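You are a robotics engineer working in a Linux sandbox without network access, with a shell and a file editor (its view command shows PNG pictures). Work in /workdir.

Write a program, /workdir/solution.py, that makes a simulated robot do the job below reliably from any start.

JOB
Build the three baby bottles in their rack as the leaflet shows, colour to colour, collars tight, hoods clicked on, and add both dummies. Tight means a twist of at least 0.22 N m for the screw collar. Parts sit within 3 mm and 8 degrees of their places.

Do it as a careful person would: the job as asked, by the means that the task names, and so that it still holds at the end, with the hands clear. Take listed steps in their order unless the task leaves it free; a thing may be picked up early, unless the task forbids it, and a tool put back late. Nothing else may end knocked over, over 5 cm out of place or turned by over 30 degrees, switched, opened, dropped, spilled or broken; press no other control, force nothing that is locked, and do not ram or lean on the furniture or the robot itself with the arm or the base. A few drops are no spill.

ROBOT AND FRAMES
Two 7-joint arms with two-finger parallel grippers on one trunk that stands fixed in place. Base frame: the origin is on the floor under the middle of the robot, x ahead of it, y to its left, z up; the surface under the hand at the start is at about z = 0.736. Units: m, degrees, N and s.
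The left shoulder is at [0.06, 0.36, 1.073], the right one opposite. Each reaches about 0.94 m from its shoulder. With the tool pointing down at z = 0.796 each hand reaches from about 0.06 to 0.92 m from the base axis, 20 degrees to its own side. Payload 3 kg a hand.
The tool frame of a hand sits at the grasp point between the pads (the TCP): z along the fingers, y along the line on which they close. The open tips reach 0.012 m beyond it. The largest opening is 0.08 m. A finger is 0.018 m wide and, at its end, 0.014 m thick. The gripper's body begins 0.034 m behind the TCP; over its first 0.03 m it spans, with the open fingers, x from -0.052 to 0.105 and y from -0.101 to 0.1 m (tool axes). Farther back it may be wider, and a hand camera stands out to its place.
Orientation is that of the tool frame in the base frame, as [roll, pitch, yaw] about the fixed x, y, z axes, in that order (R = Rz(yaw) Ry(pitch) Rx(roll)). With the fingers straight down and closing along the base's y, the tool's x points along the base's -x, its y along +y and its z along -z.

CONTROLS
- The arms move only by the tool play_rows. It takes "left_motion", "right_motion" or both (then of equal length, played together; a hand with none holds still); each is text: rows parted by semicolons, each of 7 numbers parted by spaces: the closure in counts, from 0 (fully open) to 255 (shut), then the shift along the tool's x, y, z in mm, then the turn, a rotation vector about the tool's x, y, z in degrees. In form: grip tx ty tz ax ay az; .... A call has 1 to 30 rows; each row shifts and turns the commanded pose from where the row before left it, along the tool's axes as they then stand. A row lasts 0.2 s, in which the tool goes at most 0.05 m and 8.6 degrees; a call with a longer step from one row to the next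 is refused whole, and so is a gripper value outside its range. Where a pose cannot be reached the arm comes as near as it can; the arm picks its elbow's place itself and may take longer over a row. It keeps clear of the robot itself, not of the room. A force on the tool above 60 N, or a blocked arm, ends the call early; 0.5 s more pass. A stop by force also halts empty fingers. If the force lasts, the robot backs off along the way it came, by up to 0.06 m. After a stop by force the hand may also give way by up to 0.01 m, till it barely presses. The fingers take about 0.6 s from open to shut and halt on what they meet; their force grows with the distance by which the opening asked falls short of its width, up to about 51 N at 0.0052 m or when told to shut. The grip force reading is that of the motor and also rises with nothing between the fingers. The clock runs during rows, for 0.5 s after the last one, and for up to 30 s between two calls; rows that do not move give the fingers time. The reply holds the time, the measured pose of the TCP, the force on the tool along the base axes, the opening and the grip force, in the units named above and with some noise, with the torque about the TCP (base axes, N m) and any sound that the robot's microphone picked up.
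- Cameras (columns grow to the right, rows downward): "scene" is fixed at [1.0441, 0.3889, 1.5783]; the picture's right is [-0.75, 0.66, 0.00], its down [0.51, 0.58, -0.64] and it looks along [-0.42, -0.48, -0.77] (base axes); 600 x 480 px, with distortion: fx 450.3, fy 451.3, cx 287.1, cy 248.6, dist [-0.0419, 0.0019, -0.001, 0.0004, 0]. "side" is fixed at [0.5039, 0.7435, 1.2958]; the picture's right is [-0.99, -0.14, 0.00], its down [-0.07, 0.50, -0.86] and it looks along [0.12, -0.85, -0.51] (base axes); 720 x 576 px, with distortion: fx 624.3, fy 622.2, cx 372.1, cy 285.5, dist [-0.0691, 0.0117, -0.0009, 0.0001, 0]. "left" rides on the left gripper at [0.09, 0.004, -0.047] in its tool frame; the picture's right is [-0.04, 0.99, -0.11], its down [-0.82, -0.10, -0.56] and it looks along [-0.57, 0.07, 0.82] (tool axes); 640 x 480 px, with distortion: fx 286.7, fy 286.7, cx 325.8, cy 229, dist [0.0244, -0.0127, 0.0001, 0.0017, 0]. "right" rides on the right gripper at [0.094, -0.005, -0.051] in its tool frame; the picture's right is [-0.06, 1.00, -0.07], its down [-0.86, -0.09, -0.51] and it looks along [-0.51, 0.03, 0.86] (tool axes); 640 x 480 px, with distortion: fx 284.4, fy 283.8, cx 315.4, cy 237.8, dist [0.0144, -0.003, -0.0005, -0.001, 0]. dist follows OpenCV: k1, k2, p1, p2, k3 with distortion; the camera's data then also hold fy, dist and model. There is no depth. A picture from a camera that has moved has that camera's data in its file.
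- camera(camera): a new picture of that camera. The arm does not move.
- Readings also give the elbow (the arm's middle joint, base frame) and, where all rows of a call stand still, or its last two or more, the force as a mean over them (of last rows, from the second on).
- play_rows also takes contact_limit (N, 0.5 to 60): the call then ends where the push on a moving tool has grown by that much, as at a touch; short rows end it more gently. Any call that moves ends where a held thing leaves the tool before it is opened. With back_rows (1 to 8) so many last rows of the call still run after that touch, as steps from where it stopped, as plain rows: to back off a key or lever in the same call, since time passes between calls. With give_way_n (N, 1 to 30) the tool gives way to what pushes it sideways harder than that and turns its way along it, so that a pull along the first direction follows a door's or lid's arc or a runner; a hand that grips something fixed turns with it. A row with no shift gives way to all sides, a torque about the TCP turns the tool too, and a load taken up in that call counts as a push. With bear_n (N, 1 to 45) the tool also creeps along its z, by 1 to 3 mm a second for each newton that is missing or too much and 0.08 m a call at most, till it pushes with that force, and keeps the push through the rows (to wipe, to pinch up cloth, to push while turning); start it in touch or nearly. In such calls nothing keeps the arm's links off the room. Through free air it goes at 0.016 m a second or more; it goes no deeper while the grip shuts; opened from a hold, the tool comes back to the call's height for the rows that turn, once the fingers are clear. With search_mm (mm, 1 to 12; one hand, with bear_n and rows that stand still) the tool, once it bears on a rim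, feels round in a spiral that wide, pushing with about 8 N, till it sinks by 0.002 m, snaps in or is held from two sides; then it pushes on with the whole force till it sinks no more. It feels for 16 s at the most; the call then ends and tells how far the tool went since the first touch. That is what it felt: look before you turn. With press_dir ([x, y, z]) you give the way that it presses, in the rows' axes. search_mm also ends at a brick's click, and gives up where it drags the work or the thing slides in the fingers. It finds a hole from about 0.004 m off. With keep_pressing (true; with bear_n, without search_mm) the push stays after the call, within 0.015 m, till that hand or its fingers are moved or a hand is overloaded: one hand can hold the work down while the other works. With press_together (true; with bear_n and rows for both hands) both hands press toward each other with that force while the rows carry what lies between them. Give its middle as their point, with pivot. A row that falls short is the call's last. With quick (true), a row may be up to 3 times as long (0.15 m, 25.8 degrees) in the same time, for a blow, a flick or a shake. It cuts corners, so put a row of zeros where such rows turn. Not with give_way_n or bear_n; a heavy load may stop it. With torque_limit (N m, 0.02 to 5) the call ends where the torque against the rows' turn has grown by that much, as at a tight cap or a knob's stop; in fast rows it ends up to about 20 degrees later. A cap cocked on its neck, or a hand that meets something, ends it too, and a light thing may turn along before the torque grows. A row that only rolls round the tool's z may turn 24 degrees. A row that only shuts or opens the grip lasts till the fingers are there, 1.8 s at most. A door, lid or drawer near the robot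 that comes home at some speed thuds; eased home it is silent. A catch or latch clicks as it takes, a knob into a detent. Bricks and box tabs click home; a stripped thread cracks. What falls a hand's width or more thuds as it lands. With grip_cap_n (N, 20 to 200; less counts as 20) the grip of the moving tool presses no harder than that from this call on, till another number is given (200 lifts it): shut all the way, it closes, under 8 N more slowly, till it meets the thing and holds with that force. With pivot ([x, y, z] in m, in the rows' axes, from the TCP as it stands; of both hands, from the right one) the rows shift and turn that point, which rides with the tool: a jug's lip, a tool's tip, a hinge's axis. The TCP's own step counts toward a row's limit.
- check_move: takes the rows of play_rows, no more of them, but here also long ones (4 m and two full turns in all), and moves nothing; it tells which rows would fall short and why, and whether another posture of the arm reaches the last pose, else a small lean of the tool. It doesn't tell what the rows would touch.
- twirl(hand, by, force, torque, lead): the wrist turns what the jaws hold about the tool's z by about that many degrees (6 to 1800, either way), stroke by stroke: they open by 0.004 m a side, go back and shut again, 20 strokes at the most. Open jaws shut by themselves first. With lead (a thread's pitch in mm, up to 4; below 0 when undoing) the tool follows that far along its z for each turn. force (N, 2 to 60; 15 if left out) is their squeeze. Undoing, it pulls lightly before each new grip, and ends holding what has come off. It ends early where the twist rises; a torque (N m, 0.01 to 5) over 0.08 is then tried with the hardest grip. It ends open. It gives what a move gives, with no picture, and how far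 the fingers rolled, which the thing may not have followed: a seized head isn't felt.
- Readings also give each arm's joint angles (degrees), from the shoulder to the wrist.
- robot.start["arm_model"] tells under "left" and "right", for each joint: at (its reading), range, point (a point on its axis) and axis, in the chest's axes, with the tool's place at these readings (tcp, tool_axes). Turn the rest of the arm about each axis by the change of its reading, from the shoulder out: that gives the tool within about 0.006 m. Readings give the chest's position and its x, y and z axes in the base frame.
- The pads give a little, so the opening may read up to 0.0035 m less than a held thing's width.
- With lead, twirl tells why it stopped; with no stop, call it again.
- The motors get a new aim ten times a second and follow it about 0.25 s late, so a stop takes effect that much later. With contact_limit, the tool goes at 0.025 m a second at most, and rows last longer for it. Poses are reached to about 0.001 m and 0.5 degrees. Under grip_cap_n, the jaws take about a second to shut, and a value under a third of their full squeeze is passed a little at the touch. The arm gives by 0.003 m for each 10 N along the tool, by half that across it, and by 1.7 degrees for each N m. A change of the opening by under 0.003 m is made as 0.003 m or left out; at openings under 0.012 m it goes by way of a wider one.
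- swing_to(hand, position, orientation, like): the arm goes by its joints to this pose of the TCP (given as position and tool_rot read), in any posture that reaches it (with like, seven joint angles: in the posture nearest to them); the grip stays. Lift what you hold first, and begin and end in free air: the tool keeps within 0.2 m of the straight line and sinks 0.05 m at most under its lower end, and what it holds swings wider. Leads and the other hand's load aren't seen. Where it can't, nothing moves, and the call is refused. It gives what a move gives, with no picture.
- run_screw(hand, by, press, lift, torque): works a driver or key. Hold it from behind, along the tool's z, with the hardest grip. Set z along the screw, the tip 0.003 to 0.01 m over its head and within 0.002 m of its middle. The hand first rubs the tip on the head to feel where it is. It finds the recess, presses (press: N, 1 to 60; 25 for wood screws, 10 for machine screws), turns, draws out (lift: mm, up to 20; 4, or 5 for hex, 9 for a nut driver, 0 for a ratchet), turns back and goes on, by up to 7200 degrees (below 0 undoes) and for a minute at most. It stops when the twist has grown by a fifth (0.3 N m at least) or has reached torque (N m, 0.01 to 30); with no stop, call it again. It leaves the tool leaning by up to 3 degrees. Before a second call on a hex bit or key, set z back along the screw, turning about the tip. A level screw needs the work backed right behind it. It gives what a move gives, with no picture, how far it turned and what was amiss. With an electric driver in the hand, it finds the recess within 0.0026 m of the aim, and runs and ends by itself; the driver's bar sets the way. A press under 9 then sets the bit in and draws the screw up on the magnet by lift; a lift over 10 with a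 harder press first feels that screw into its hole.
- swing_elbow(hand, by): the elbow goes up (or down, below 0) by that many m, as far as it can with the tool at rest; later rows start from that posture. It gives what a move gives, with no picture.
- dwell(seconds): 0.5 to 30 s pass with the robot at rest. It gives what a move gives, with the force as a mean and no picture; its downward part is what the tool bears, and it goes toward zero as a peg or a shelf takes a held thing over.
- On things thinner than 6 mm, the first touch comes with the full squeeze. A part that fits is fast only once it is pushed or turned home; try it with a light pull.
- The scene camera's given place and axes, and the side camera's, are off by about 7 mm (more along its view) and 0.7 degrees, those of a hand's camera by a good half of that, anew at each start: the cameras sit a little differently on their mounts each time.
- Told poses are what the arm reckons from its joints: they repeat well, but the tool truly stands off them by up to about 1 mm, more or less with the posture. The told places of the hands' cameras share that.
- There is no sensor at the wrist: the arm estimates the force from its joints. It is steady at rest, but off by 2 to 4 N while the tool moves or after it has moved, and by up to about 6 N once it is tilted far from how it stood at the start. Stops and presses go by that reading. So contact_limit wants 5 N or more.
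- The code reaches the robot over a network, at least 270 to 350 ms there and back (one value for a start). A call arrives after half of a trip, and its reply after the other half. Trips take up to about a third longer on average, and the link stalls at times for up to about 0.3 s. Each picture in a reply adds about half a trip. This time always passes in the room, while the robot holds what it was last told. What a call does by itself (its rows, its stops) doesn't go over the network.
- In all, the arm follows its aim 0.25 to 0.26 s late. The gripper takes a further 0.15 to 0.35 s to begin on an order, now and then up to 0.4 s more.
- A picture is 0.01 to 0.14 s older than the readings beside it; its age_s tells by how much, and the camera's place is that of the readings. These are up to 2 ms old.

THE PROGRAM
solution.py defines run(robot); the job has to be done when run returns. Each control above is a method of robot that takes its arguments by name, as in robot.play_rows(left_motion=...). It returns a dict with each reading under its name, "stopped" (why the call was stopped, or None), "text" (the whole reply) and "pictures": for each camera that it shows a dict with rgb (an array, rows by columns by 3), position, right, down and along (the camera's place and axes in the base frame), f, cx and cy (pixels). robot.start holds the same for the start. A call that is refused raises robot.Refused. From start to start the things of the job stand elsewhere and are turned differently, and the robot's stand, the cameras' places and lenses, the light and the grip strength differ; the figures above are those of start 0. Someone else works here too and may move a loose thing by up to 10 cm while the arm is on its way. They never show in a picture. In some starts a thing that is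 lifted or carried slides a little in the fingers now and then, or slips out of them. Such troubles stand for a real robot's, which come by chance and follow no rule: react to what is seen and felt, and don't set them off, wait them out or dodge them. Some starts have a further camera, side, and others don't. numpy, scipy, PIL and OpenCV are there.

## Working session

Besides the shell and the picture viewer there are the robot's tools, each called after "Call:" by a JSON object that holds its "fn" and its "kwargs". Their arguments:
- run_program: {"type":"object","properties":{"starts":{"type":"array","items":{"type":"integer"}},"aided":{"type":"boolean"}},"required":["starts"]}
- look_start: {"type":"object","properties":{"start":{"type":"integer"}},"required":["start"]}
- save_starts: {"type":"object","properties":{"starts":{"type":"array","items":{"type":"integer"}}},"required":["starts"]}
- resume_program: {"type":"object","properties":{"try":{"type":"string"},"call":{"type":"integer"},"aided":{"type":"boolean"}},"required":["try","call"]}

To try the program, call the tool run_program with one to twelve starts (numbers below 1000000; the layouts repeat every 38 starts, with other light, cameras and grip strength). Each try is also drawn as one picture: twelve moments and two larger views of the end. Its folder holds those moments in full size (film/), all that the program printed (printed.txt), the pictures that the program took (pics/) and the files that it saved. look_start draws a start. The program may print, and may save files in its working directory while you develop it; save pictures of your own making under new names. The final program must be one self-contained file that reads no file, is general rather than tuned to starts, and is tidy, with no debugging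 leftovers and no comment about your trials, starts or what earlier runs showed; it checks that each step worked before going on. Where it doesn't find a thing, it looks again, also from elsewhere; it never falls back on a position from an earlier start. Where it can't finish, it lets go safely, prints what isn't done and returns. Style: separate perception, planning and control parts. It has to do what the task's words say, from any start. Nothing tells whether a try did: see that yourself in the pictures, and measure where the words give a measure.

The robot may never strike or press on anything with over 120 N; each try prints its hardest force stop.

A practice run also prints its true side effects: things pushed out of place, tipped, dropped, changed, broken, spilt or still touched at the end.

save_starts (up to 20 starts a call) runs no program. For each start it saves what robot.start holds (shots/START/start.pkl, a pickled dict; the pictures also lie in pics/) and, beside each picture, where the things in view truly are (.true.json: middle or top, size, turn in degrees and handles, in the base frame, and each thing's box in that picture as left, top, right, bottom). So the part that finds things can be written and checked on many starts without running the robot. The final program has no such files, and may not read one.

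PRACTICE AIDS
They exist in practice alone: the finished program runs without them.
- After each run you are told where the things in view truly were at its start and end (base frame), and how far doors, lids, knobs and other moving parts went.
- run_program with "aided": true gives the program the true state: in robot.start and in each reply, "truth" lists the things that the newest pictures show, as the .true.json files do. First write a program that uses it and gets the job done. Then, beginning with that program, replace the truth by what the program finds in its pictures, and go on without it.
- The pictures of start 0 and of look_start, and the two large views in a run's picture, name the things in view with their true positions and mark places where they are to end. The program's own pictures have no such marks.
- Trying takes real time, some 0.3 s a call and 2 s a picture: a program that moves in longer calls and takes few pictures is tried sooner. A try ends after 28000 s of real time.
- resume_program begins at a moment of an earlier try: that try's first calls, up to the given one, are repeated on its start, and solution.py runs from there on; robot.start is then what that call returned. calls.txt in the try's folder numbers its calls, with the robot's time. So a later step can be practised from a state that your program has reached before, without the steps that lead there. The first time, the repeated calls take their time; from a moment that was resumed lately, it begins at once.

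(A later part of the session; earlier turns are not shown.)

```bash
cd /workdir && cat src/p1c_find.py src/p2a_arm.py
```

```text
def best_views(views, point, others=(), count=5):
    showing = [view for view in views if view.shows(point[None], others)[0]]
    return sorted(showing, key=lambda view: norm(view.eye - point))[:count]


def find_leaflet(chart, level):
    """The leaflet's two boards, from the gap that they leave in the bare table."""
    bare = chart.bare(level)
    beside = np.vstack([patch((5, 60), (215, 260)), patch((5, 60), (-260, -215))])
    foot = chart.best_place([(bare, patch((-30, -5), (-200, 200))), (bare, beside),
                             (-2 * bare, patch((5, 60), (-210, 210)))], range(-50, 51, 2), level)

    def build(values):
        return Body("leaflet", foot @ shift(*values[:2]) @ turn("z", values[2]) @ turn("y", -LEAFLET_LEAN), 1 + values[3])

    front = fit(build, [10, 10, 3, 0.08], chart.views, (20, 20, 12, 8, 4, 2))
    ridge = frame(apply(front.placing, [[305, 0, 0]])[0])
    return [front, front.moved(ridge @ turn("z", 180) @ np.linalg.inv(ridge))]


def find_strip(chart, level, scale):
    bare = chart.bare(level)
    pose = chart.best_place([(bare, border(140 * scale, 29 * scale)), (-bare, scale * patch((-137, 137), (-26, 26)))],
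                            range(0, 180, 3), level)
    views = best_views(chart.views, pose[:3, 3])
    return max((refine(Body("strip", pose @ turn("z", yaw), scale), [5, 5, 0, 0, 0, 2], views, (4, 3, 2, 1))
                for yaw in (0, 180)), key=lambda strip: edge_match(strip, views))


def resting(part, tilt, azimuth, point, level):
    """The part resting at that level, with its coloured portion over or under the point."""
    part = replace(part, pose=turn("z", azimuth) @ turn("y", tilt))
    painted = part.points[np.isin(part.shape.paints, (OWN, PALE, part.colour))].mean(0)
    return part.moved(shift(*(point - painted)[:2], level - part.points[:, 2].min()))


def best_pose(part, point, level, fallen, views, others):
    """The likeness and pose of the part if it stands, or has fallen, at the point."""
    if fallen:
        guesses = [resting(part, tilt, azimuth, point, level)
                   for tilt in FALLEN_TILTS[part.kind] for azimuth in range(0, 360, 15)]
    else:
        guesses = [resting(part, tilt, 0, point, level) for tilt in (0, 180)[:1 + (part.kind in ("collar", "hood"))]]
        guesses += [guesses[0].moved(shift(z=PLATE))]
    ranked = sorted((slid(guess, 28 if part.kind == "bottle" else 18, views, others) for guess in guesses),
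                    key=lambda entry: -entry[0])
    spread = [5, 5, 4, 12, 12, 12] if fallen else [5, 5, 2, 0, 0, 0]
    bodies = [ranked[0][1]] + [refine(guess, spread, views, (3, 2, 1), others)
                               for score, guess in ranked[:3] if score > max(0.12, 0.75 * ranked[0][0])]
    return max(((likeness(body, views, others), body) for body in bodies), key=lambda entry: entry[0])


def gap_between(body, point):
    return norm(body.points - point).min()


def levelled(body):
    """The same turned part, spun about its axis until its y axis is level."""
    axis, tilt = body.pose[:3, 2], tilt_of(body.pose)
    azimuth = np.degrees(np.arctan2(axis[1], axis[0])) if 1 < tilt < 179 else 0
    return replace(body, pose=frame(body.pose[:3, 3]) @ turn("z", azimuth) @ turn("y", tilt))


def find_parts(wanted, chart, level, known):
    """Those of the wanted parts that the chart's views show, beside the known things."""
    wanted, found = list(wanted), []
    peaks = chart.peaks(level, {part.colour for part in wanted})
    for fallen in (False, True):
        others, matches = known + found, []
        sorts = {(part.kind, part.colour): part for part in wanted}.values()
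        for part in sorts:
            points = [point for _, colour, point in peaks if colour == part.colour and all(
                gap_between(other, point) > 11 for other in others if other.kind not in ("strip", "rack"))]
            for point in points[:6 if fallen else 16]:
                views = best_views(chart.views, point, [other for other in others if other.kind == "leaflet"])
                if len(views) > 1:
                    matches.append(best_pose(part, point, level, fallen, views, others))
        for score, body in sorted(matches, key=lambda match: -match[0]):
            same = [part for part in wanted if part.name == body.name]
            if same and score > CONVINCING and all(norm(body.centre - other.centre) > 25 for other in found):
                wanted.remove(same[0])
                found.append(levelled(body))
                note("found", body.name, body.centre, tilt_of(body.pose), score)  # dev
    return found


def find_walls(chart, level):
    """Points on the walls that may rise behind the table's far and left edges."""
    patches, _ = ndimage.label(ndimage.binary_opening(chart.bare(level) > 0.5, iterations=2))
    table = chart.cells[patches == np.bincount(patches[patches > 0]).argmax()]
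    corners = cv2.convexHull(np.float32(table))[:, 0]
    return np.array([(*(start + share * (end - start)), level + height)
                     for start, end in zip(corners, np.roll(corners, -1, 0)) if unit(end - start) @ [-1, 1] > 0.3
                     for share in evenly(0, 1, 30 / norm(end - start)) for height in range(15, 600, 30)])


@dataclass(eq=False)
class Step:
    """One part to add: its place on the rack and the steps that it rests on."""
    kind: str
    colour: int
    spot: tuple
    below: list
    label: str
    placed: bool = False
    done: bool = False


def leaflet_steps():
    steps = []
    for kind in ("bottle", "vent", "teat", "collar", "hood"):
        for colour, spot in RINGS.items():
            steps.append(Step(kind, PAINTS.get(kind, colour), spot, [step for step in steps if step.spot == spot],
                              f"the {kind} at the {COLOUR_NAMES[colour]}ring"))
    return steps + [Step("dummy", PINK, spot, [], f"dummy {number}") for number, spot in enumerate(POSTS, 1)]


class Scene:
    """What is where, as far as the pictures have shown it."""

    def __init__(self, middle):
        self.middle, self.level = middle, TABLE_LEVEL
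        self.steps, self.rack, self.leaflet, self.strip, self.loose = leaflet_steps(), None, [], None, []
        self.walls, self.free_spots = np.zeros((0, 3)), np.zeros((0, 2))

    def seat(self, step):
        """The step's part as it sits once it is in place."""
        height = THREAD_START if step.kind == "collar" and not step.done else SEAT_HEIGHTS[step.kind]
        place = apply(self.rack.placing, [(*step.spot[:2], height)])[0]
        return Body(step.kind, frame(place), self.rack.scale, step.colour)

    def built(self, but=()):
        return [self.seat(step) for step in self.steps if step.placed and step not in but]

    def bodies(self, but=()):
        bodies = [self.rack, self.strip, *self.leaflet, *self.loose]
        return [body for body in bodies if body and body not in but] + self.built(but)

    def parts_for(self, step):
        return [part for part in self.loose if (part.kind, part.colour) == (step.kind, step.colour)]

    def foreseen(self, step, offset=(0, 0, 0)):
        """The scene when that step is due, without the loose parts and with the rack slid by the offset."""
        scene = copy.copy(self)
        scene.steps, scene.loose, scene.rack = leaflet_steps(), [], self.rack.moved(frame(offset))
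        for earlier in scene.steps[:self.steps.index(step)]:
            earlier.placed = earlier.done = True
        return scene

    def missing(self):
        parts = [self.seat(step) for step in self.steps if not step.placed]
        for body in self.loose:
            parts.remove(next(part for part in parts if part.name == body.name))
        return parts

    def chart(self, views):
        return Chart(views, (660, self.middle + 40), (480, 740))

    def find_rack(self, views):
        """Balances the cameras' colours and finds the rack and the leaflet; tells whether the rack is there."""
        cameras = list(dict.fromkeys(view.camera for view in views))
        table = patch((450, 900), (-400, 450))[::3] + [0, self.middle, self.level]
        for camera in cameras:
            shades = np.vstack([view.colours(table[view.shows(table)]) for view in views if view.camera is camera])
            camera.balance(np.median(shades[shades.min(1) >= np.percentile(shades.min(1), 88)], 0), shades)
        for view in views:
            view.develop()
        chart = self.chart(views)
        rack = calibrate(spot_rack(chart, self.level), views, cameras)
        note("rack", rack.centre, rack.scale, likeness(rack, best_views(views, rack.centre)))  # dev
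        if likeness(rack, best_views(views, rack.centre)) < CONVINCING:
            return False
        self.rack, self.level = rack, rack.pose[2, 3]
        self.leaflet, self.walls = find_leaflet(chart, self.level), find_walls(chart, self.level)
        return True

    def take_stock(self, views):
        """Calibrates the cameras for good and finds all the other things."""
        self.rack = calibrate(self.rack, views, list(dict.fromkeys(view.camera for view in views)))
        self.level = self.rack.pose[2, 3]
        for view in views:
            view.develop()
        chart = self.chart(views)
        self.strip = find_strip(chart, self.level, self.rack.scale)
        inland = ndimage.binary_erosion(ndimage.binary_fill_holes(chart.bare(self.level) > 0.5), iterations=15)
        self.free_spots = chart.cells[::4, ::4][inland[::4, ::4]]
        self.loose = find_parts(self.missing(), chart, self.level, self.bodies())

    def update(self, views):
        """Forgets what these views don't bear out, and seeks all that is missing in them."""
        chart = self.chart(views)
        if len(best_views(views, self.rack.centre)) > 1 and not self.track_rack(views):
            before = self.rack
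            self.rack = replace(spot_rack(chart, self.level), scale=before.scale)
            if not self.track_rack(views):
                self.rack = before
        for part in list(self.loose):
            showing = best_views(views, part.centre, self.bodies(but=[part]))
            if len(showing) > 1:
                self.track(part, showing)
        self.review(views)
        self.loose += find_parts(self.missing(), chart, self.level, self.bodies())

    def review(self, views):
        """Checks the top part on each place in the rack, and whether a missing part has landed on its seat."""
        for step in self.steps[::-1]:
            seat = self.seat(step)
            on_top = all(lower.placed for lower in step.below) and not any(
                upper.placed for upper in self.steps if step in upper.below)
            showing = best_views(views, seat.at(seat.shape.height), self.bodies(but=[step, *step.below]))
            if on_top and len(showing) > 1 and (step.placed or seat.name in [part.name for part in self.missing()]):
                seen = self.sighting(step, showing)
                step.placed = self.is_seated(step, seen)
                step.done = step.placed and step.done
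                if seen and not step.placed:
                    self.loose.append(seen)

    def is_seated(self, step, seen):
        if not seen:
            return False
        offset = seen.centre - self.seat(step).centre
        low, high = (-3.5, 3.5) if step.done else {"collar": (-9, 4), "hood": (-3.5, 8)}.get(step.kind, (-3.5, 3.5))
        return bool(norm(offset[:2]) < 4 and low < offset[2] < high and tilt_of(seen.pose) < 7)

    def track_rack(self, views, held=()):
        others = [*self.bodies(but=[self.rack]), *held]
        rack = refine(self.rack, [8, 8, 1, 0, 0, 4], views, (8, 5, 3, 1.5, 0.7, 0.7), others)
        note(" rack", step_between(self.rack.pose, rack.pose)[[0, 1, 2, 5]], likeness(rack, views, others))  # dev
        if likeness(rack, views, others) < CONVINCING:
            return False
        self.rack = rack
        return True

    def track(self, part, views):
        """The loose part as these views show it; if they don't, it is forgotten."""
        self.loose.remove(part)
        others, swing = self.bodies(), 8 * (1 < tilt_of(part.pose) < 179)
        seen = refine(part, [5, 5, 1, swing, swing, swing], views, (4, 2, 1, 0.5), others)
        note(" track", part.name, seen.centre - part.centre, tilt_of(seen.pose), likeness(seen, views, others))  # dev
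        if likeness(seen, views, others) < CONVINCING:
            return None
        self.loose.append(levelled(seen))
        return self.loose[-1]

    def held(self, part, view):
        """The part as it really lies between the fingers, or None."""
        best, seen, pads = 0, None, view.tool @ shift(z=6)
        for sag, swing in itertools.product((0, 5, 11, -5, 20), (0, -15, 15)):
            guess = part.moved(pads @ turn("y", swing) @ np.linalg.inv(pads) @ shift(z=-sag))
            for aside in (4,) if sag or swing else (0.25, 4):
                body = refine(guess, [aside, 2, 4, 3, 12, 0.1], [view], (4, 2.5, 1.5, 0.8, 0.4), about=pads)
                if likeness(body, [view]) > best + 0.04:
                    best, seen = likeness(body, [view]), body
            if best > 0.45:
                break
        note(" held", part.name, *((seen.centre - part.centre) @ view.tool[:3, :3], np.degrees(seen.pose[:3, 2] - part.pose[:3, 2]) @ view.tool[:3, :2], best, edge_match(seen, [view]), true_off(seen, view.tool)) * bool(seen)) if seen else None  # dev
        return seen if best > 0.2 else None

    def aim(self, step, view, held=()):
        """Where the step's part belongs, going by the rack and by the part that it fits on; else None."""
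        if not self.track_rack([view], held):
            return None
        seat = self.seat(step)
        if not step.below:
            return seat
        guide = next(lower for lower in step.below if lower.kind == GUIDES[step.kind])
        expected, others = self.seat(guide), [*self.bodies(but=[guide]), *held]
        seen = refine(expected, [1, 1, 0, 0, 0, 0], [view], (2, 1, 0.5), others)
        note(" aim", guide.kind, (seen.centre - expected.centre) @ view.tool[:3, :3], likeness(seen, [view], others), edge_match(seen, [view], others), true_off(seen, view.tool))  # dev
        return seat.moved(frame(seen.centre - expected.centre)) if edge_match(seen, [view], others) > 0.25 else seat

    def sighting(self, step, views, held=()):
        """The step's part as it is seen on or near its seat, or None."""
        seat, others = self.seat(step), [*self.bodies(but=[step]), *held]
        bodies = [refine(seat.moved(shift(z=rise)), [3, 3, 3, 6, 6, 0], views, (3, 2, 1, 0.5), others) for rise in (0, 6, -6)]
        seen = max(bodies, key=lambda body: likeness(body, views, others) + 0.04 * (body is bodies[0]))
        note(" sight", seat.name, seen.centre - seat.centre, tilt_of(seen.pose), likeness(seen, views, others), true_off(seen, np.eye(4)))  # dev
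        return levelled(seen) if likeness(seen, views, others) > 0.2 else None


# ----------------------------------------------------------------------------------------------
# Planning
# ----------------------------------------------------------------------------------------------

HOVER = 60
TOP_GRIPS = {"bottle": (93.5, 35.2), "vent": (50.2, 12.7), "teat": (4, 25.2), "collar": (7.5, 44.8),
             "hood": (7, 44.8), "dummy": (31, 16.6)}  # how far down the finger tips go, and the width there
SIDE_GRIPS = {"bottle": (50, 50), "vent": (46, 33.8), "teat": (4, 34.6), "collar": (9, 44.8),
              "hood": (12, 44.8), "dummy": (26, 40.2)}  # where a fallen part may be taken, and the width there
RELEASE_TILTS = {"bottle": {0: 0, 10: 30, 90: 300}, "vent": {0: 0, 72: 150}, "teat": {0: 0, 20: 20, 38: 60, 105: 300},
                 "collar": {0: 0, 18: 20, 34: 50, 100: 300}, "hood": {0: 0, 15: 20, 28: 50, 100: 300},
                 "dummy": {0: 0, 64: 150}}  # the tilts at which a part may be let go on the table, and their costs
ENTRIES = {"bottle": 21, "vent": 45, "teat": 13, "collar": 46, "hood": 35, "dummy": 25}  # how deep each goes in
FOREARM = Block((-380, 55), (-120, 120), (-58, 58))


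class Arm:
    """Kinematics of one arm, with its elbow kept upright."""

    def __init__(self, start, side):
        model = start["arm_model"][side]
        chest = frame(1000 * np.array(start["chest position"]), squared_up(np.array(start["chest axes"]).T))
        self.at = np.array(model["at"])
        self.points = apply(chest, 1000 * np.array(model["point"]))
        self.axes = unit(np.array(model["axis"]) @ chest[:3, :3].T)
        self.tool = chest @ frame(1000 * np.array(model["tcp"]), squared_up(np.array(model["tool_axes"]).T))
        self.shoulder = self.points[0]
        self.low, self.high = np.array(model["range"]).T + [[15], [-15]]
        self.low[3], self.low[5] = 42, 14  # a straight elbow or wrist makes the arm swing about
        self.high[3] += 9

    def forward(self, joints):
        """Tool poses, joint points and joint axes for rows of joint angles."""
        link, points, axes = frame(np.zeros((len(joints), 3))), [], []
        for point, axis, angle in zip(self.points, self.axes, (joints - self.at).T):
            points.append(link[:, :3, :3] @ point + link[:, :3, 3])
            axes.append(link[:, :3, :3] @ axis)
            spin = rotation(angle[:, None] * axis)
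            link = link @ frame(point - spin @ point, spin)
        return link @ self.tool, np.stack(points, 1), np.stack(axes, 1)

    def solve(self, poses):
        """Joint angles for the poses, and by how many degrees they keep off the limits."""
        out = poses[:, :3, 3] - 200 * poses[:, :3, 2] - self.shoulder
        joints = np.tile([0.0, 20, 0, 100, 0, 60, -45], (len(poses), 1))
        joints[:, 0] = np.degrees(np.arctan2(out[:, 1], out[:, 0])) * self.axes[0, 2]
        for _ in range(20):
            tool, points, axes = self.forward(joints)
            twist = Rotation.from_matrix(poses[:, :3, :3] @ tool[:, :3, :3].transpose(0, 2, 1)).as_rotvec()
            error = np.hstack([(poses[:, :3, 3] - tool[:, :3, 3]) / 200, twist])
            slopes = np.concatenate([np.cross(axes, tool[:, None, :3, 3] - points) / 200, axes], 2)
            slopes[:, 2] = 0
            damped = slopes.transpose(0, 2, 1) @ slopes + 1e-3 * np.eye(6)
            joints += np.degrees(slopes @ np.linalg.solve(damped, error[..., None]))[..., 0].clip(-30, 30)
            joints[:, 6] = (joints[:, 6] + 225) % 360 - 225
            joints[:, [3, 5]] = np.maximum(joints[:, [3, 5]], self.low[[3, 5]] - 8)
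        spare = np.minimum(joints - self.low, self.high - joints).min(1)
        return joints, np.where(norm(error) < 0.003, spare, -90)

    def forearm(self, joints):
        """Frames at the wrist, with x along the forearm and y along the wrist's hinge."""
        _, points, axes = self.forward(joints)
        along = unit(points[:, 4] - points[:, 3])
        upward = unit(np.cross(along, axes[:, 5]))
        return frame(points[:, 4], np.stack([along, np.cross(upward, along), upward], -1))

    def sweep(self, start, end):
        """Tool poses, close together, along the even joint motion between two postures."""
        joints = np.linspace(start, end, 2 + int(abs(end - start).max() / 2))
        return self.forward(joints)[0], joints

    def drawn_in(self, pose, least=-3):
        """The pose, brought toward the shoulder as far as it takes to reach it."""
        inward = unit((self.shoulder - pose[:3, 3]) * [1, 1, 0])
        poses = frame(np.outer([*range(0, 300, 10), *range(-10, -150, -10)], inward)) @ pose
        return poses[np.argmax(self.solve(poses)[1] > least)]
```

```bash
cd /workdir && cat src/p2b_plan.py
```

```text
def line(start, end, stride, swing):
    """Poses along the straight way to the end, at most that far apart."""
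    step = step_between(start, end)
    count = int(max(norm(step[:3]) / stride, norm(step[3:]) / swing)) + 1
    return start @ motion(np.outer(np.arange(1, count + 1) / count, step))


def thinned(poses):
    """As few of the poses as full-length rows allow."""
    kept = [poses[0]]
    for pose, following in zip(poses[1:], poses[2:]):
        step = step_between(kept[-1], following)
        if norm(step[:3]) > 47 or norm(step[3:]) > 8.2:
            kept.append(pose)
    return kept + [poses[-1]]


def lowered_onto(held, tool, target):
    """The tool pose that brings the held part to the target, with the least turn."""
    axis, wanted = held.pose[:3, 2], target.pose[:3, 2]
    righting = rotation(unit(np.cross(axis, wanted)) * np.degrees(np.arccos(np.clip(axis @ wanted, -1, 1))))
    return frame(target.pose[:3, 3], righting) @ frame(-held.pose[:3, 3]) @ tool


def spun(pose, point, angles):
    """The pose turned round the vertical through the point."""
    return frame(point) @ turn("z", angles) @ frame(-point) @ pose


def lean_cost(lean):
    return abs(lean) / 6 + lean ** 2 / 200 if abs(lean) < 66 else np.inf


@dataclass(eq=False)
class Grip:
    """A tool pose in a part's frame."""
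    pose: np.ndarray
    lean: float
    width: float


def top_grip(part, lean):
    tips, width = part.scale * np.array(TOP_GRIPS[part.kind])
    height = tips + 12 * abs(np.cos(np.radians(lean))) + 9 * abs(np.sin(np.radians(lean)))
    return Grip(shift(z=height) @ DOWN @ turn("y", lean), lean, width)


def top_grips(part):
    return [top_grip(part, lean) for size in (0, 5, 10, 15, *range(20, 93, 8)) for lean in {size, -size}]


def side_grips(part):
    height, width = part.scale * np.array(SIDE_GRIPS[part.kind])
    return [Grip(shift(z=height) @ DOWN @ turn("y", lean) @ shift(z=-4), lean, width)
            for size in range(60, 181, 10) for lean in (size, -size)]


@dataclass
class Approach:
    """How the hand comes down to a body."""
    cost: float = np.inf
    body: Body = None
    pose: np.ndarray = None
    opening: float = 80


@dataclass
class Transfer:
    cost: float
    hand: object
    grip: Grip
    pick: Approach
    place: Approach


class Planner:
    SPINS = np.arange(0, 360, 10)

    def __init__(self, scene, hands):
        self.scene, self.hands = scene, hands

    def obstacles(self, hand, but=(), parked=True):
        """Points on everything that the hand has to keep off, the other arm included."""
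        other = next(other for other in self.hands if other is not hand)
        pose = self.home(other) if parked else other.pose
        forearm = other.arm.forearm(other.arm.solve(pose[None])[0] if parked else other.joints[None])[0]
        points = np.vstack([self.scene.walls, *[body.points for body in self.scene.bodies(but)],
                            *[apply(pose, block.creases[:, 0]) for block in hand_blocks(80)],
                            apply(forearm, FOREARM.skin[::5, :3])])
        points = points[np.argsort(-points[:, 2])]
        return points[np.unique(points // 6, axis=0, return_index=True)[1]]

    def clearance(self, arm, poses, joints, blocks, obstacles, floor):
        """How far, up to 30, the blocks on the tool and the forearm stay from the obstacles and the floor."""
        rooms = []
        for frames, block in [(poses, block) for block in blocks] + [(arm.forearm(joints), FOREARM)]:
            corners = apply(frames, block.corners)
            near = ((obstacles > corners.min((0, 1)) - 30) & (obstacles < corners.max((0, 1)) + 30)).all(1)
            room = block.distance(apply(np.linalg.inv(frames), obstacles[near])).min(1, initial=30)
            rooms.append((room, corners[..., 2].min(1) - floor))
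        rooms = np.array(rooms)
        rooms[:2] *= [[3], [12]]  # the finger tips may come that many times closer
        return rooms.min((0, 1))

    def costs(self, hand, poses, gap, rise, obstacles):
        """How awkward it is to come down to each pose from that far above; infinite if it can't be done."""
        joints, spare = hand.arm.solve(np.concatenate([poses, shift(z=rise) @ poses]))
        joints, spare = joints[:len(poses)], spare.reshape(2, -1).min(0)
        costs, able = np.full(len(poses), np.inf), spare > -6
        if able.any():
            room = self.clearance(hand.arm, poses[able], joints[able], hand_blocks(gap), obstacles, self.scene.level)
            costs[able] = (np.where(room > 3, 250 / room.clip(1, 25) - 10, np.inf)
                           + np.interp(spare[able], (-6, 0, 5, 15), (80, 20, 6, 0))
                           + abs(joints[able, 6] + 30) / 40 + abs(joints[able, 4]) / 15)
        return costs

    def approach(self, hand, body, grip, obstacles, free_to_turn=False):
        """The best way to come down to the body with that grip."""
        if tilt_of(body.pose) < 1:
            heading = np.degrees(np.arctan2(*self.scene.rack.pose[1::-1, 0]))
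            places = spun(body.pose, body.centre, heading + self.SPINS)
        elif free_to_turn:
            places = spun(body.pose @ turn("z", 180 * (grip.lean > 0)), body.centre, self.SPINS)
        else:
            places = body.pose @ turn("z", self.SPINS)
            places = places[abs(places[:, 2, 1]) < 0.35]
        best, poses, points = Approach(), places @ grip.pose, apply(np.linalg.inv(body.pose @ grip.pose), body.points)
        if all(block.distance(points).min() > 3 for block in hand_blocks(0)[4:]):
            for extra, play in ((0, 16), (4, 9)):
                if best.cost > extra + 8:
                    costs = extra + self.costs(hand, poses, grip.width + play, HOVER, obstacles) + 30 * abs(poses[:, 2, 1])
                    if costs.min() < best.cost:
                        index = costs.argmin()
                        best = Approach(costs[index], replace(body, pose=places[index]), poses[index], grip.width + play)
        return best

    def access(self, body):
        """How awkward it is for the better hand to get at an upright body."""
        best, obstacles = np.inf, cache(lambda hand: self.obstacles(hand, but=[body]))
        for grip, hand in itertools.product(top_grips(body), self.hands):
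            if lean_cost(grip.lean) < best - 8:
                best = min(best, lean_cost(grip.lean) + self.approach(hand, body, grip, obstacles(hand)).cost)
        return best

    def transfer(self, parts, grips, targets, support=()):
        """The best way to take one of the parts to one of the targets (cost, body), or None."""
        obstacles = cache(lambda hand, body: self.obstacles(hand, but=[body, *support, *parts[:len(parts) == 1]]))
        approach = cache(lambda hand, body, grip: self.approach(hand, body, grip, obstacles(hand, body), body not in parts))
        options = [(price + 3 * hand.parked + sum(lean_cost(abs(grip.lean) - tilt_of(body.pose)) for body in (part, target)),
                    hand, grip, part, target)
                   for hand, grip, part, (price, target) in itertools.product(self.hands, grips, parts, targets)]
        best, bound = None, np.inf
        for cost, hand, grip, part, target in sorted(options, key=lambda option: option[0]):
            for body in (part, target):
                if cost < bound:
                    cost += approach(hand, body, grip).cost
            if cost < bound:
                best, bound = Transfer(cost, hand, grip, approach(hand, part, grip), approach(hand, target, grip)), cost - 3
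        return best

    def to_seat(self, parts, step):
        seat = self.scene.seat(step)
        return self.transfer(parts, top_grips(seat), [(0, seat)], step.below[-1:])

    def delivery(self, hand, target, support):
        """The tool pose, as near as may be to the present one, that brings the hand's load to the target."""
        angles = self.SPINS - 180
        poses = spun(lowered_onto(hand.load.moved(hand.pose), hand.pose, target), target.centre, angles)
        costs = self.costs(hand, poses, hand.gap + 9, 40, self.obstacles(hand, but=support)) + abs(angles) / 5 + 30 * (angles != 0)
        if costs.min() == np.inf:
            raise Setback("the part has shifted too far in the fingers")
        return poses[costs.argmin()]

    def free_places(self, part, count):
        """The part standing on free spots of the table, as near as may be to both arms."""
        spots, places = self.scene.free_spots, []
        taken = np.vstack([body.points[::3, :2] for body in self.scene.bodies(but=[part])])
        room = np.array([norm(taken - spot).min() for spot in spots])
        merit = 2 * np.minimum(room, 120) - np.max([norm(spots - hand.arm.shoulder[:2]) for hand in self.hands], 0)
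        for spot in spots[room > 55][np.argsort(-merit[room > 55])]:
            if len(places) < count and all(norm(spot - place.centre[:2]) > 70 for place in places):
                places.append(Body(part.kind, shift(*spot, self.scene.level), part.scale, part.colour))
        return places

    def to_table(self, parts, step):
        """The best way to set one of the parts down, if possible upright, where it is easy to take to its seat."""
        later, targets = Planner(self.scene.foreseen(step), self.hands), []
        for standing in self.free_places(parts[0], 4):
            onward = later.to_seat([standing], later.scene.steps[self.scene.steps.index(step)])
            if onward:
                targets += [(onward.cost + price, resting(standing, tilt, 0, standing.centre, self.scene.level))
                            for tilt, price in RELEASE_TILTS[step.kind].items()]
        return self.transfer(parts, top_grips(parts[0]) + side_grips(parts[0]), targets)

    def hemmed_in(self, step):
        """The loose parts for this step that the hands won't get at once the steps before it are done."""
        later = Planner(self.scene.foreseen(step), self.hands)
        return [part for part in self.scene.parts_for(step) if norm(part.centre - self.scene.rack.centre) < 260
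                and tilt_of(part.pose) < 1 and later.access(part) > 45]

    def rack_shift(self):
        """A short slide of the rack, or none, that lets the hands get at both posts beside the finished bottles."""
        def awkwardness(offset):
            later = Planner(self.scene.foreseen(self.scene.steps[-2], offset), self.hands)
            return sum(min(later.access(later.scene.seat(step)), 200) for step in self.scene.steps[-2:])

        rack, options = self.scene.rack, [(awkwardness(np.zeros(3)), np.zeros(3))]
        if options[0][0] > 110:
            around = np.vstack([body.points for body in (self.scene.strip, *self.scene.leaflet, *self.scene.loose)])
            for offset in revolve(44, 0, np.radians(np.arange(120, 241, 20))):
                in_the_way = rack.shape.solids[0].distance(rack.local(around - offset)).min() < 4
                options.append((awkwardness(offset) + 30 + 60 * in_the_way, offset))
        note("shift", *[cost for cost, _ in options])  # dev
        return min(options, key=lambda option: option[0])[1]

    def stroke(self, step, grip_at, gap):
        """The hand and the longest clockwise run of tool poses, grip_at(lean) each, round the step's seat."""
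        options = []
        for lean, hand in itertools.product((0, -10, 10, -20, 20, -30, 30), self.hands):
            if lean and options and min(option[0] for option in options) < abs(lean):
                break
            poses = self.scene.seat(step).pose @ turn("z", -self.SPINS) @ grip_at(lean)
            costs = self.costs(hand, poses, gap, 45, self.obstacles(hand, but=[step, *step.below]))
            for first in range(36):
                run = list(itertools.takewhile(lambda index: costs[index] < 40, (first + np.arange(25)) % 36))
                if len(run) > 3:
                    cost = abs(lean) + 250 / len(run) - 10 + costs[run].mean() + 3 * hand.parked
                    options.append((cost, hand, poses[run]))
        if not options:
            raise Setback("no hand gets at it")
        return min(options, key=lambda option: option[0])[1:]

    def route(self, hand, goal, gap):
        """Tool poses that lead up, across and down to the goal without touching anything."""
        arm, obstacles = hand.arm, self.obstacles(hand, parked=False)
        blocks = hand_blocks(max(gap, hand.gap)) + [Block((-9, 9), (-gap / 2, gap / 2), (-34, 12))]
        if hand.load:
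            blocks.append(Block(*zip(hand.load.points.min(0), hand.load.points.max(0))))
        floor = self.scene.level + (115 if any(not step.placed for step in self.scene.steps[:3]) else 65)

        def climbs(pose):
            options = []
            for rise in (0, 30, 60, 100, 150, 210, 280):
                top = arm.drawn_in(shift(z=rise) @ pose) if rise else pose
                poses = np.concatenate([[pose], line(pose, top, 15, 4)])
                joints = arm.solve(poses)[0]
                room = self.clearance(arm, poses, joints, blocks, obstacles, self.scene.level)
                if room.min() > min(room[0] - 3, 10):
                    options.append((rise, top, joints[-1]))
            return options

        best = (0, None)
        for up, down in sorted(itertools.product(climbs(hand.pose), climbs(goal)), key=lambda pair: pair[0][0] + pair[1][0]):
            poses, joints = arm.sweep(up[2], down[2])
            room = self.clearance(arm, poses, joints, blocks, obstacles, floor).min()
            if room > best[0]:
                best = (room, [up[1]] * bool(up[0]) + thinned(poses)[1:-1] + [down[1]] * bool(down[0]) + [goal])
            if room > 16:
                break
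        if best[0] < 4:
            raise Setback("there is no free way")
        return best[1]

    def home(self, hand):
        """Where the hand waits while the other one works."""
        outward = np.clip(hand.sign * self.scene.middle - 60, 0, 180) / 5.5
        return frame(hand.arm.shoulder) @ turn("z", hand.sign * outward) @ shift(330, 0, 150) @ DOWN

    def survey(self, hand, nudge):
        """Tool poses from which the hand's camera overlooks its half of the table, from above the leaflet."""
        poses = []
        for x, y, yaw, lean in ((450, 90, 0, 20), (460, 360, 20, 20), (620, 330, 95, 30), (770, 360, 150, 32), (720, 110, 165, 32)):
            attitude = turn("z", -hand.sign * yaw) @ DOWN @ turn("y", lean)
            eye = np.array([x + nudge, self.scene.middle + 30 + hand.sign * (y + nudge), self.scene.level + 420])
            poses.append(hand.arm.drawn_in(frame(eye - (attitude @ hand.camera.mount)[:3, 3]) @ attitude))
        return [pose for pose, spare in zip(poses, hand.arm.solve(np.array(poses))[1]) if spare > -8]

    def viewpoints(self, hand, target, count, turning=360):
        """Tool poses, unlike each other and well above all parts, from which the camera sees the target."""
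        yaw, lean, distance, aside = combinations(range(0, 360, 20), (-20, 0, 20), (260, 330, 400), (0, -0.25))
        attitudes = turn("z", yaw) @ DOWN @ turn("y", lean)
        cameras = attitudes @ hand.camera.mount
        sights = cameras[:, :3, 2] + aside[:, None] * cameras[:, :3, 1]
        poses = frame(target - distance[:, None] * sights - cameras[:, :3, 3]) @ attitudes
        joints, spare = hand.arm.solve(poses)
        room = self.clearance(hand.arm, poses, joints, hand_blocks(80), self.obstacles(hand), self.scene.level + 130)
        able = np.flatnonzero((spare > 5) & (room > 25) & (abs(joints[:, 6] - hand.joints[6]) < turning))
        if not len(able):
            return []
        traits, chosen = (poses[:, :3, :3] * [1, 1, 3]).reshape(-1, 9), [able[distance[able].argmin()]]
        while len(chosen) < min(count, len(able)):
            chosen.append(able[np.argmax(norm(traits[able, None] - traits[chosen]).min(1) / distance[able])])
        chosen.sort(key=lambda index: joints[index, 6], reverse=bool(hand.joints[6] > joints[chosen, 6].mean()))
        return list(poses[chosen])
```

```bash
cd /workdir && cat src/p3_hand.py src/p4_job.py
```

```text
# ----------------------------------------------------------------------------------------------
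# Control
# ----------------------------------------------------------------------------------------------

class Hand:
    def __init__(self, robot, side):
        self.robot, self.side, self.sign = robot, side, 1 if side == "left" else -1
        self.arm = Arm(robot.start, side)
        self.camera = Camera(self.picture(), self.arm.tool)
        self.closure, self.load, self.parked, self.heard = 0, None, False, ""
        self.read(robot.start)

    def read(self, reply):
        def reading(name):
            return np.array(reply[f"{self.side}_{name}"], float)

        attitude = Rotation.from_euler("xyz", reading("tool_rot"), degrees=True).as_matrix()
        self.pose, self.joints = frame(1000 * reading("position"), attitude), reading("joint angles")
        self.gap, self.force, self.torque = 1000 * reading("finger_gap"), reading("force"), reading("ft_torque")
        self.heard += "".join(row for row in reply["text"].splitlines() if row.startswith("heard"))

    def call(self, control, **arguments):
        """Calls one of the robot's controls; tells whether it ran without a stop."""
        try:
            reply = control(**arguments)
        except self.robot.Refused as refusal:
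            raise Setback(f"the robot refused a move: {refusal}") from refusal
        self.read(reply)
        return not reply["stopped"]

    def picture(self):
        return self.robot.camera(camera=self.side)["pictures"][self.side]

    def look(self):
        return View(self.camera, self.picture(), self.gap)

    def play(self, steps, **options):
        rows = [" ".join([str(self.closure), *(f"{value:.3f}" for value in step)]) for step in steps]
        return all(self.call(self.robot.play_rows, **{f"{self.side}_motion": "; ".join(rows[first:first + 30])}, **options)
                   for first in range(0, len(rows), 30))

    def follow(self, waypoints, stride=48, **options):
        """Goes through the waypoints, more slowly where the way leads down."""
        poses = [self.pose]
        for waypoint in waypoints:
            steep = unit(waypoint[:3, 3] - poses[-1][:3, 3])[2] < -0.7
            poses.extend(line(poses[-1], waypoint, min(stride, 20) if steep else stride, 8.4))
        return self.play(step_between(np.array(poses[:-1]), np.array(poses[1:])), **options)

    def off(self, pose):
        """How far the tool is from the pose; a degree counts as 1.5 mm."""
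        return norm(step_between(self.pose, pose) * [1, 1, 1, 1.5, 1.5, 1.5])

    def check_load(self):
        if self.load:
            self.play(np.zeros((3, 6)))
            if self.gap < 3:
                self.load = None
                raise Setback("the part slipped out of the fingers")

    def reach(self, pose, within=0.9):
        """Goes straight to a pose nearby and corrects what is left over."""
        for _ in range(3):
            if self.off(pose) > within and not self.follow([pose], stride=10):
                self.check_load()
                raise Setback("the hand was stopped")
        if self.off(pose) > within + 2.5:
            raise Setback("the arm falls short")

    def feel_down(self, pose):
        """Goes gently down to the pose, or until it meets something; tells how far above the pose it ends."""
        for limit in (7, 11):
            if self.follow([pose], stride=3, contact_limit=limit) or self.off(pose) < 3.5:
                break
            self.check_load()
            self.follow([shift(z=self.pose[2, 3] - pose[2, 3] + 2) @ pose])
        return self.pose[2, 3] - pose[2, 3]

    def swing(self, pose):
        """Goes to a pose nearby by the joints, which also brings the elbow upright."""
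        self.call(self.robot.swing_to, hand=self.side, position=(pose[:3, 3] / 1000).tolist(),
                  orientation=Rotation.from_matrix(pose[:3, :3]).as_euler("xyz", degrees=True).tolist(),
                  like=self.arm.solve(pose[None])[0][0].tolist())

    def rise(self, height):
        if not self.follow([self.arm.drawn_in(shift(z=height) @ self.pose, least=-9)], stride=15):
            self.check_load()

    def set_opening(self, gap):
        self.closure = int(np.clip(round(255 * (1 - gap / 80)), 0, 255))

    def open(self, gap):
        self.set_opening(gap)
        self.load = None
        self.play(np.zeros((1, 6)))

    def close(self, force):
        self.closure = 255
        if not self.play(np.zeros((1, 6)), grip_cap_n=force):
            self.play(np.zeros((3, 6)))

    def bear(self, force, steps):
        """Plays the steps while pressing straight down with that force."""
        return self.play(steps, bear_n=force, press_dir=(-self.pose[2, :3]).round(3).tolist())


# ----------------------------------------------------------------------------------------------
# The job
# ----------------------------------------------------------------------------------------------

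class Job:
    def __init__(self, robot):
        self.hands = [Hand(robot, "left"), Hand(robot, "right")]
        self.scene = Scene(np.mean([hand.pose[1, 3] for hand in self.hands]))
        self.planner, self.plan = Planner(self.scene, self.hands), None
        self.nudges = itertools.cycle((0, -60, 50))

    def move(self, hand, goal, gap=None):
        route = self.planner.route(hand, goal, hand.gap if gap is None else gap)
        if gap is not None:
            hand.set_opening(gap)
        hand.parked = False
        if not hand.follow(route):
            hand.check_load()
            raise Setback("the hand was stopped on its way")
        if hand.off(goal) > 12 or abs(hand.joints[2]) > 45:
            note(" SWING", hand.off(goal), hand.joints)  # dev
            hand.swing(goal)

    def park(self, hand):
        if not hand.parked:
            self.move(hand, self.planner.home(hand))
            hand.parked = True

    def travel(self, hand, goal, gap=None):
        self.park(next(other for other in self.hands if other is not hand))
        self.move(hand, goal, gap)

    def views_from(self, hand, poses):
        views = []
        for pose in poses:
            self.travel(hand, pose, 80)
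            views.append(hand.look())
        return views

    def survey(self, nudge):
        return [view for hand in sorted(self.hands, key=lambda hand: hand.parked)
                for view in self.views_from(hand, self.planner.survey(hand, nudge))]

    def look_at(self, point):
        hand = min(self.hands, key=lambda hand: abs(norm(point - hand.arm.shoulder) - 600) + 100 * hand.parked)
        return self.views_from(hand, self.planner.viewpoints(hand, point, 3, turning=130))

    def get_bearings(self):
        views = []
        for _ in range(3):
            views = views[-10:] + self.survey(next(self.nudges))
            if self.scene.find_rack(views):
                break
        else:
            raise Setback("the rack is nowhere to be seen")
        for hand in sorted(self.hands, key=lambda hand: hand.parked):
            views += self.views_from(hand, self.planner.viewpoints(hand, self.scene.rack.centre, 5))
        self.scene.take_stock(views)

    def pick(self, plan):
        hand = plan.hand
        self.travel(hand, shift(z=HOVER) @ plan.pick.pose, plan.pick.opening)
        part = self.scene.track(min(self.scene.loose, key=lambda part: norm(part.centre - plan.pick.body.centre)), [hand.look()])
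        if not part:
            raise Setback("the part is not where it was")
        pick = lowered_onto(plan.pick.body, plan.pick.pose, part)
        hand.reach(shift(z=min(HOVER, part.points[:, 2].max() - pick[2, 3] + 22)) @ pick, within=1.3)
        if hand.feel_down(pick) > 3.5:
            raise Setback("something is in the fingers' way")
        hand.reach(pick)
        hand.close(22)
        note(" grip", hand.gap, plan.grip.width, hand.force)  # dev
        squash = min(1, (hand.gap + 1) / plan.grip.width) if part.kind == "teat" else 1
        if squash < 0.4 or abs(hand.gap + 1.5 - squash * plan.grip.width) > 5:
            raise Setback("the fingers missed the part")
        self.scene.loose.remove(part)
        load = np.linalg.inv(hand.pose) @ pick @ np.linalg.inv(plan.grip.pose)
        hand.load = replace(part, pose=shift(y=-load[1, 3]) @ load, squash=squash)
        hand.rise(HOVER)

    def regard_load(self, hand):
        view = hand.look()
        held = self.scene.held(hand.load.moved(view.tool), view)
        if held:
            hand.load = held.moved(np.linalg.inv(view.tool))
        else:
            hand.check_load()
        return view, held

    def hover(self, hand, pose):
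        if abs(step_between(hand.pose, pose)[3:]).max() > 8:
            self.move(hand, shift(z=20) @ pose)
        hand.reach(pose, within=0.7)

    def line_up(self, hand, step, height):
        """Brings the held part that high over its seat by sight; returns the tool pose that seats it."""
        for look in range(4):
            view, held = self.regard_load(hand)
            if not held:
                raise Setback("the part has shifted in the fingers")
            seat = self.scene.aim(step, view, [held])
            if not seat or not (look or not step.below or self.scene.sighting(step.below[-1], [view], [held])):
                raise Setback("its seat is not as it was")
            place = self.planner.delivery(hand, seat, step.below[-1:])
            was_there = hand.off(shift(z=height) @ place) < 4
            self.hover(hand, shift(z=height) @ place)
            if was_there:
                break
        return place

    def insert(self, plan, step):
        hand, height = plan.hand, ENTRIES[step.kind] * self.scene.rack.scale + 12
        self.travel(hand, hand.arm.drawn_in(shift(z=height + 20) @ plan.place.pose, least=-6))
        for nudge in ((0, 0), (0, 0), (1.2, 0), (-1.2, 0), (0, 1.2), (0, -1.2)):
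            place = self.line_up(hand, step, height) @ shift(*nudge)
            short = hand.feel_down(shift(z=-1.5) @ place) - 1.5
            note(" down", hand.pose[:3, 3] - place[:3, 3], hand.force, hand.gap, hand.heard)  # dev
            if short < (8 if step.kind == "hood" else 3.5):
                break
            hand.reach(shift(z=height + 20) @ place, within=2)
        else:
            raise Setback("the part does not go in")
        hand.open(plan.place.opening)
        hand.rise(50)
        views = [hand.look()]
        self.scene.track_rack(views)
        step.placed = self.scene.is_seated(step, self.scene.sighting(step, views))
        if not step.placed:
            raise Setback("the part does not sit right")

    def set_down(self, hand, approach):
        """Puts the hand's load on the table."""
        self.travel(hand, shift(z=HOVER) @ approach.pose)
        self.regard_load(hand)
        place = self.planner.delivery(hand, approach.body, ())
        self.hover(hand, shift(z=25) @ place)
        hand.feel_down(shift(z=-2) @ place)
        note(" set down", hand.pose[:3, 3] - place[:3, 3], hand.force)  # dev
        self.scene.loose.append(levelled(replace(hand.load.moved(hand.pose), squash=1)))
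        hand.open(approach.opening)
        hand.rise(HOVER)
        if not self.scene.track(self.scene.loose[-1], [hand.look()]):
            self.scene.update(self.look_at(approach.body.centre))

    def relay(self, parts, step):
        """Moves one of the parts to a spot, and if it can onto its feet, from which it can be put in."""
        self.plan = self.planner.to_table(parts, step)
        if not self.plan:
            raise Setback("no hand gets at the part")
        note("RELAY", step.kind, self.plan.hand.side, self.plan.cost, self.plan.grip.lean, self.plan.place.body.centre, tilt_of(self.plan.place.body.pose))  # dev
        self.pick(self.plan)
        self.set_down(self.plan.hand, self.plan.place)

    def over_collar(self, step):
        """Brings an open hand over the step's collar; returns it, the tool poses for a stroke, and the collar."""
        collar = self.scene.seat(step)
        raised = shift(z=max(2, 45.3 * collar.scale - 44))  # keeps the palm off the teat
        hand, poses = self.planner.stroke(step, lambda lean: raised @ top_grip(collar, lean).pose, 2 * collar.size + 5)
        self.travel(hand, shift(z=45) @ poses[0], 2 * collar.size + 5)
        seat = self.scene.aim(step, hand.look())
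        if not seat:
            raise Setback("the rack is not where it was")
        poses = frame(seat.centre - collar.centre) @ poses
        hand.reach(shift(z=22) @ poses[0])
        if hand.feel_down(poses[0]) > 3.5:
            raise Setback("something is in the fingers' way")
        return hand, poses, seat

    def tighten(self, step):
        hand, poses, collar = self.over_collar(step)
        start, opening, sweep = poses[0], hand.gap, 10 * (len(poses) - 1)
        fast = 20 if tilt_of(start) > 179 else 8
        inward = unit((self.scene.rack.centre - collar.centre) * [1, 1, 0])

        def turning(angle, pace):
            count = int(np.ceil(abs(angle) / pace))
            return [step_between(start, spun(start, collar.centre, -angle / count))] * count

        for _ in range(int(np.ceil(700 / sweep))):
            hand.reach(start)
            hand.close(200)
            hand.bear(18, np.zeros((5, 6)))
            before = hand.pose[2, 3]
            hand.bear(18, turning(sweep, fast))
            sunk, twist = before - hand.pose[2, 3], hand.torque[2]
            hand.open(opening)
            note(" run", sweep, sunk, twist - hand.torque[2], hand.pose[2, 3] - poses[0][2, 3], stack_truth(collar, hand))  # dev
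            start = shift(z=max(start[2, 3] - sunk - poses[0][2, 3], -6.3 * collar.scale)) @ poses[0]
            hand.follow([shift(z=12) @ hand.pose])
            hand.play(turning(-sweep, fast))
        for push in (0, 7, 13):
            hand.reach(start)
            hand.close(200)
            rest = hand.force
            hand.bear(40, np.zeros((5, 6)))
            for _ in range(3):
                lack = (hand.force - rest) * [1, 1, 0] + push * inward
                hand.bear(40, [(*(0.25 * lack @ hand.pose[:3, :3]), 0, 0, 0), np.zeros(6)])
            before = hand.torque[2]
            hand.bear(40, turning(20, 5) + turning(10, 2))
            twist, force = hand.torque[2], hand.force - rest
            hand.open(opening)
            note(" tight", push, twist - before, twist - hand.torque[2], force, hand.pose[:3, 3] - start[:3, 3], stack_truth(collar, hand))  # dev
            hand.follow([shift(z=28) @ hand.pose])
            hand.play(turning(-30, fast))
        hand.reach(shift(z=45) @ poses[0], within=3)
        step.done = True
        views = [hand.look()]
        self.scene.track_rack(views)
        self.scene.sighting(step, views)

    def click(self, step):
        hood = self.scene.seat(step)

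        def tips_on_top(lean):
            return shift(z=hood.shape.height * hood.scale) @ DOWN @ turn("y", lean) @ shift(7 * np.sign(lean), 0, -12)

        hand, poses = self.planner.stroke(step, tips_on_top, 0)
        press = min(poses, key=hand.off)
        self.travel(hand, shift(z=30) @ press, 0)
        hand.reach(shift(z=12) @ press)
        hand.feel_down(shift(z=-2) @ press)
        note(" touch", hand.pose[:3, 3] - press[:3, 3], hand.force, hand.heard)  # dev
        for force in (15, 30, 45):
            hand.bear(force, np.zeros((6, 6)))
            note(" press", hand.pose[:3, 3] - press[:3, 3], hand.force, hand.heard)  # dev
        hand.follow([shift(z=45) @ hand.pose])
        hand.set_opening(60)
        hand.reach(shift(z=35) @ press, within=3)
        hand.heard = ""
        self.scene.sighting(step, [hand.look()])

    def make_room_at_posts(self):
        """Slides the rack a little by its middle bottle, if the posts would be out of reach otherwise."""
        offset = self.planner.rack_shift()
        if offset.any():
            hand, poses, _ = self.over_collar(self.scene.steps[10])
            opening = hand.gap
            hand.close(200)
            hand.follow([frame(offset) @ hand.pose], stride=3, contact_limit=15)
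            self.scene.rack = self.scene.rack.moved(shift(*(hand.pose - poses[0])[:2, 3]))
            hand.open(opening)
            hand.rise(50)
            self.scene.update(self.look_at(self.scene.rack.centre))

    def clear_rack_sides(self):
        """Moves the parts away that the bottles would hem in."""
        for step in self.scene.steps[:2:-1]:
            for part in self.planner.hemmed_in(step):
                self.carefully(f"the {part.name}", self.relay, [part], step)

    def do(self, step):
        if not (step.placed or self.scene.parts_for(step)):
            self.scene.update(self.survey(next(self.nudges)))
        if not step.placed:
            parts = self.scene.parts_for(step)
            if not parts:
                raise Setback("the part is nowhere to be seen")
            self.plan = self.planner.to_seat(parts, step)
            if not self.plan:
                self.relay(parts, step)
                return
            note(step.label, self.plan.hand.side, self.plan.cost, "lean", self.plan.grip.lean)  # dev
            self.pick(self.plan)
            self.insert(self.plan, step)
        if step.kind == "collar":
            self.tighten(step)
        if step.kind == "hood":
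            self.click(step)
        step.done = True

    def recover(self):
        """Frees the working hand without dropping anything, and looks at what is around it."""
        hand = min(self.hands, key=lambda hand: hand.parked)
        spot = np.append(hand.pose[:2, 3], self.scene.level + 30)
        if hand.load:
            self.set_down(hand, self.plan.pick)
        else:
            hand.open(hand.gap + 12 * (hand.closure == 255))
            hand.rise(40)
        self.scene.update(self.look_at(spot))

    def carefully(self, label, action, *arguments):
        for action, arguments in [(action, arguments)] + 3 * [(self.recover, ())]:
            try:
                return action(*arguments)
            except Setback as setback:
                print(f"Setback with {label}: {setback}.")

    def run(self):
        self.get_bearings()
        self.clear_rack_sides()
        for step in self.scene.steps:
            if step is self.scene.steps[12] and self.scene.steps[10].done:
                self.carefully("the rack", self.make_room_at_posts)
            for _ in range(6):
                if not step.done and all(lower.done for lower in step.below):
                    self.carefully(step.label, self.do, step)
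        for hand in self.hands:
            self.park(hand)


def run(robot):
    Job(robot).run()
```

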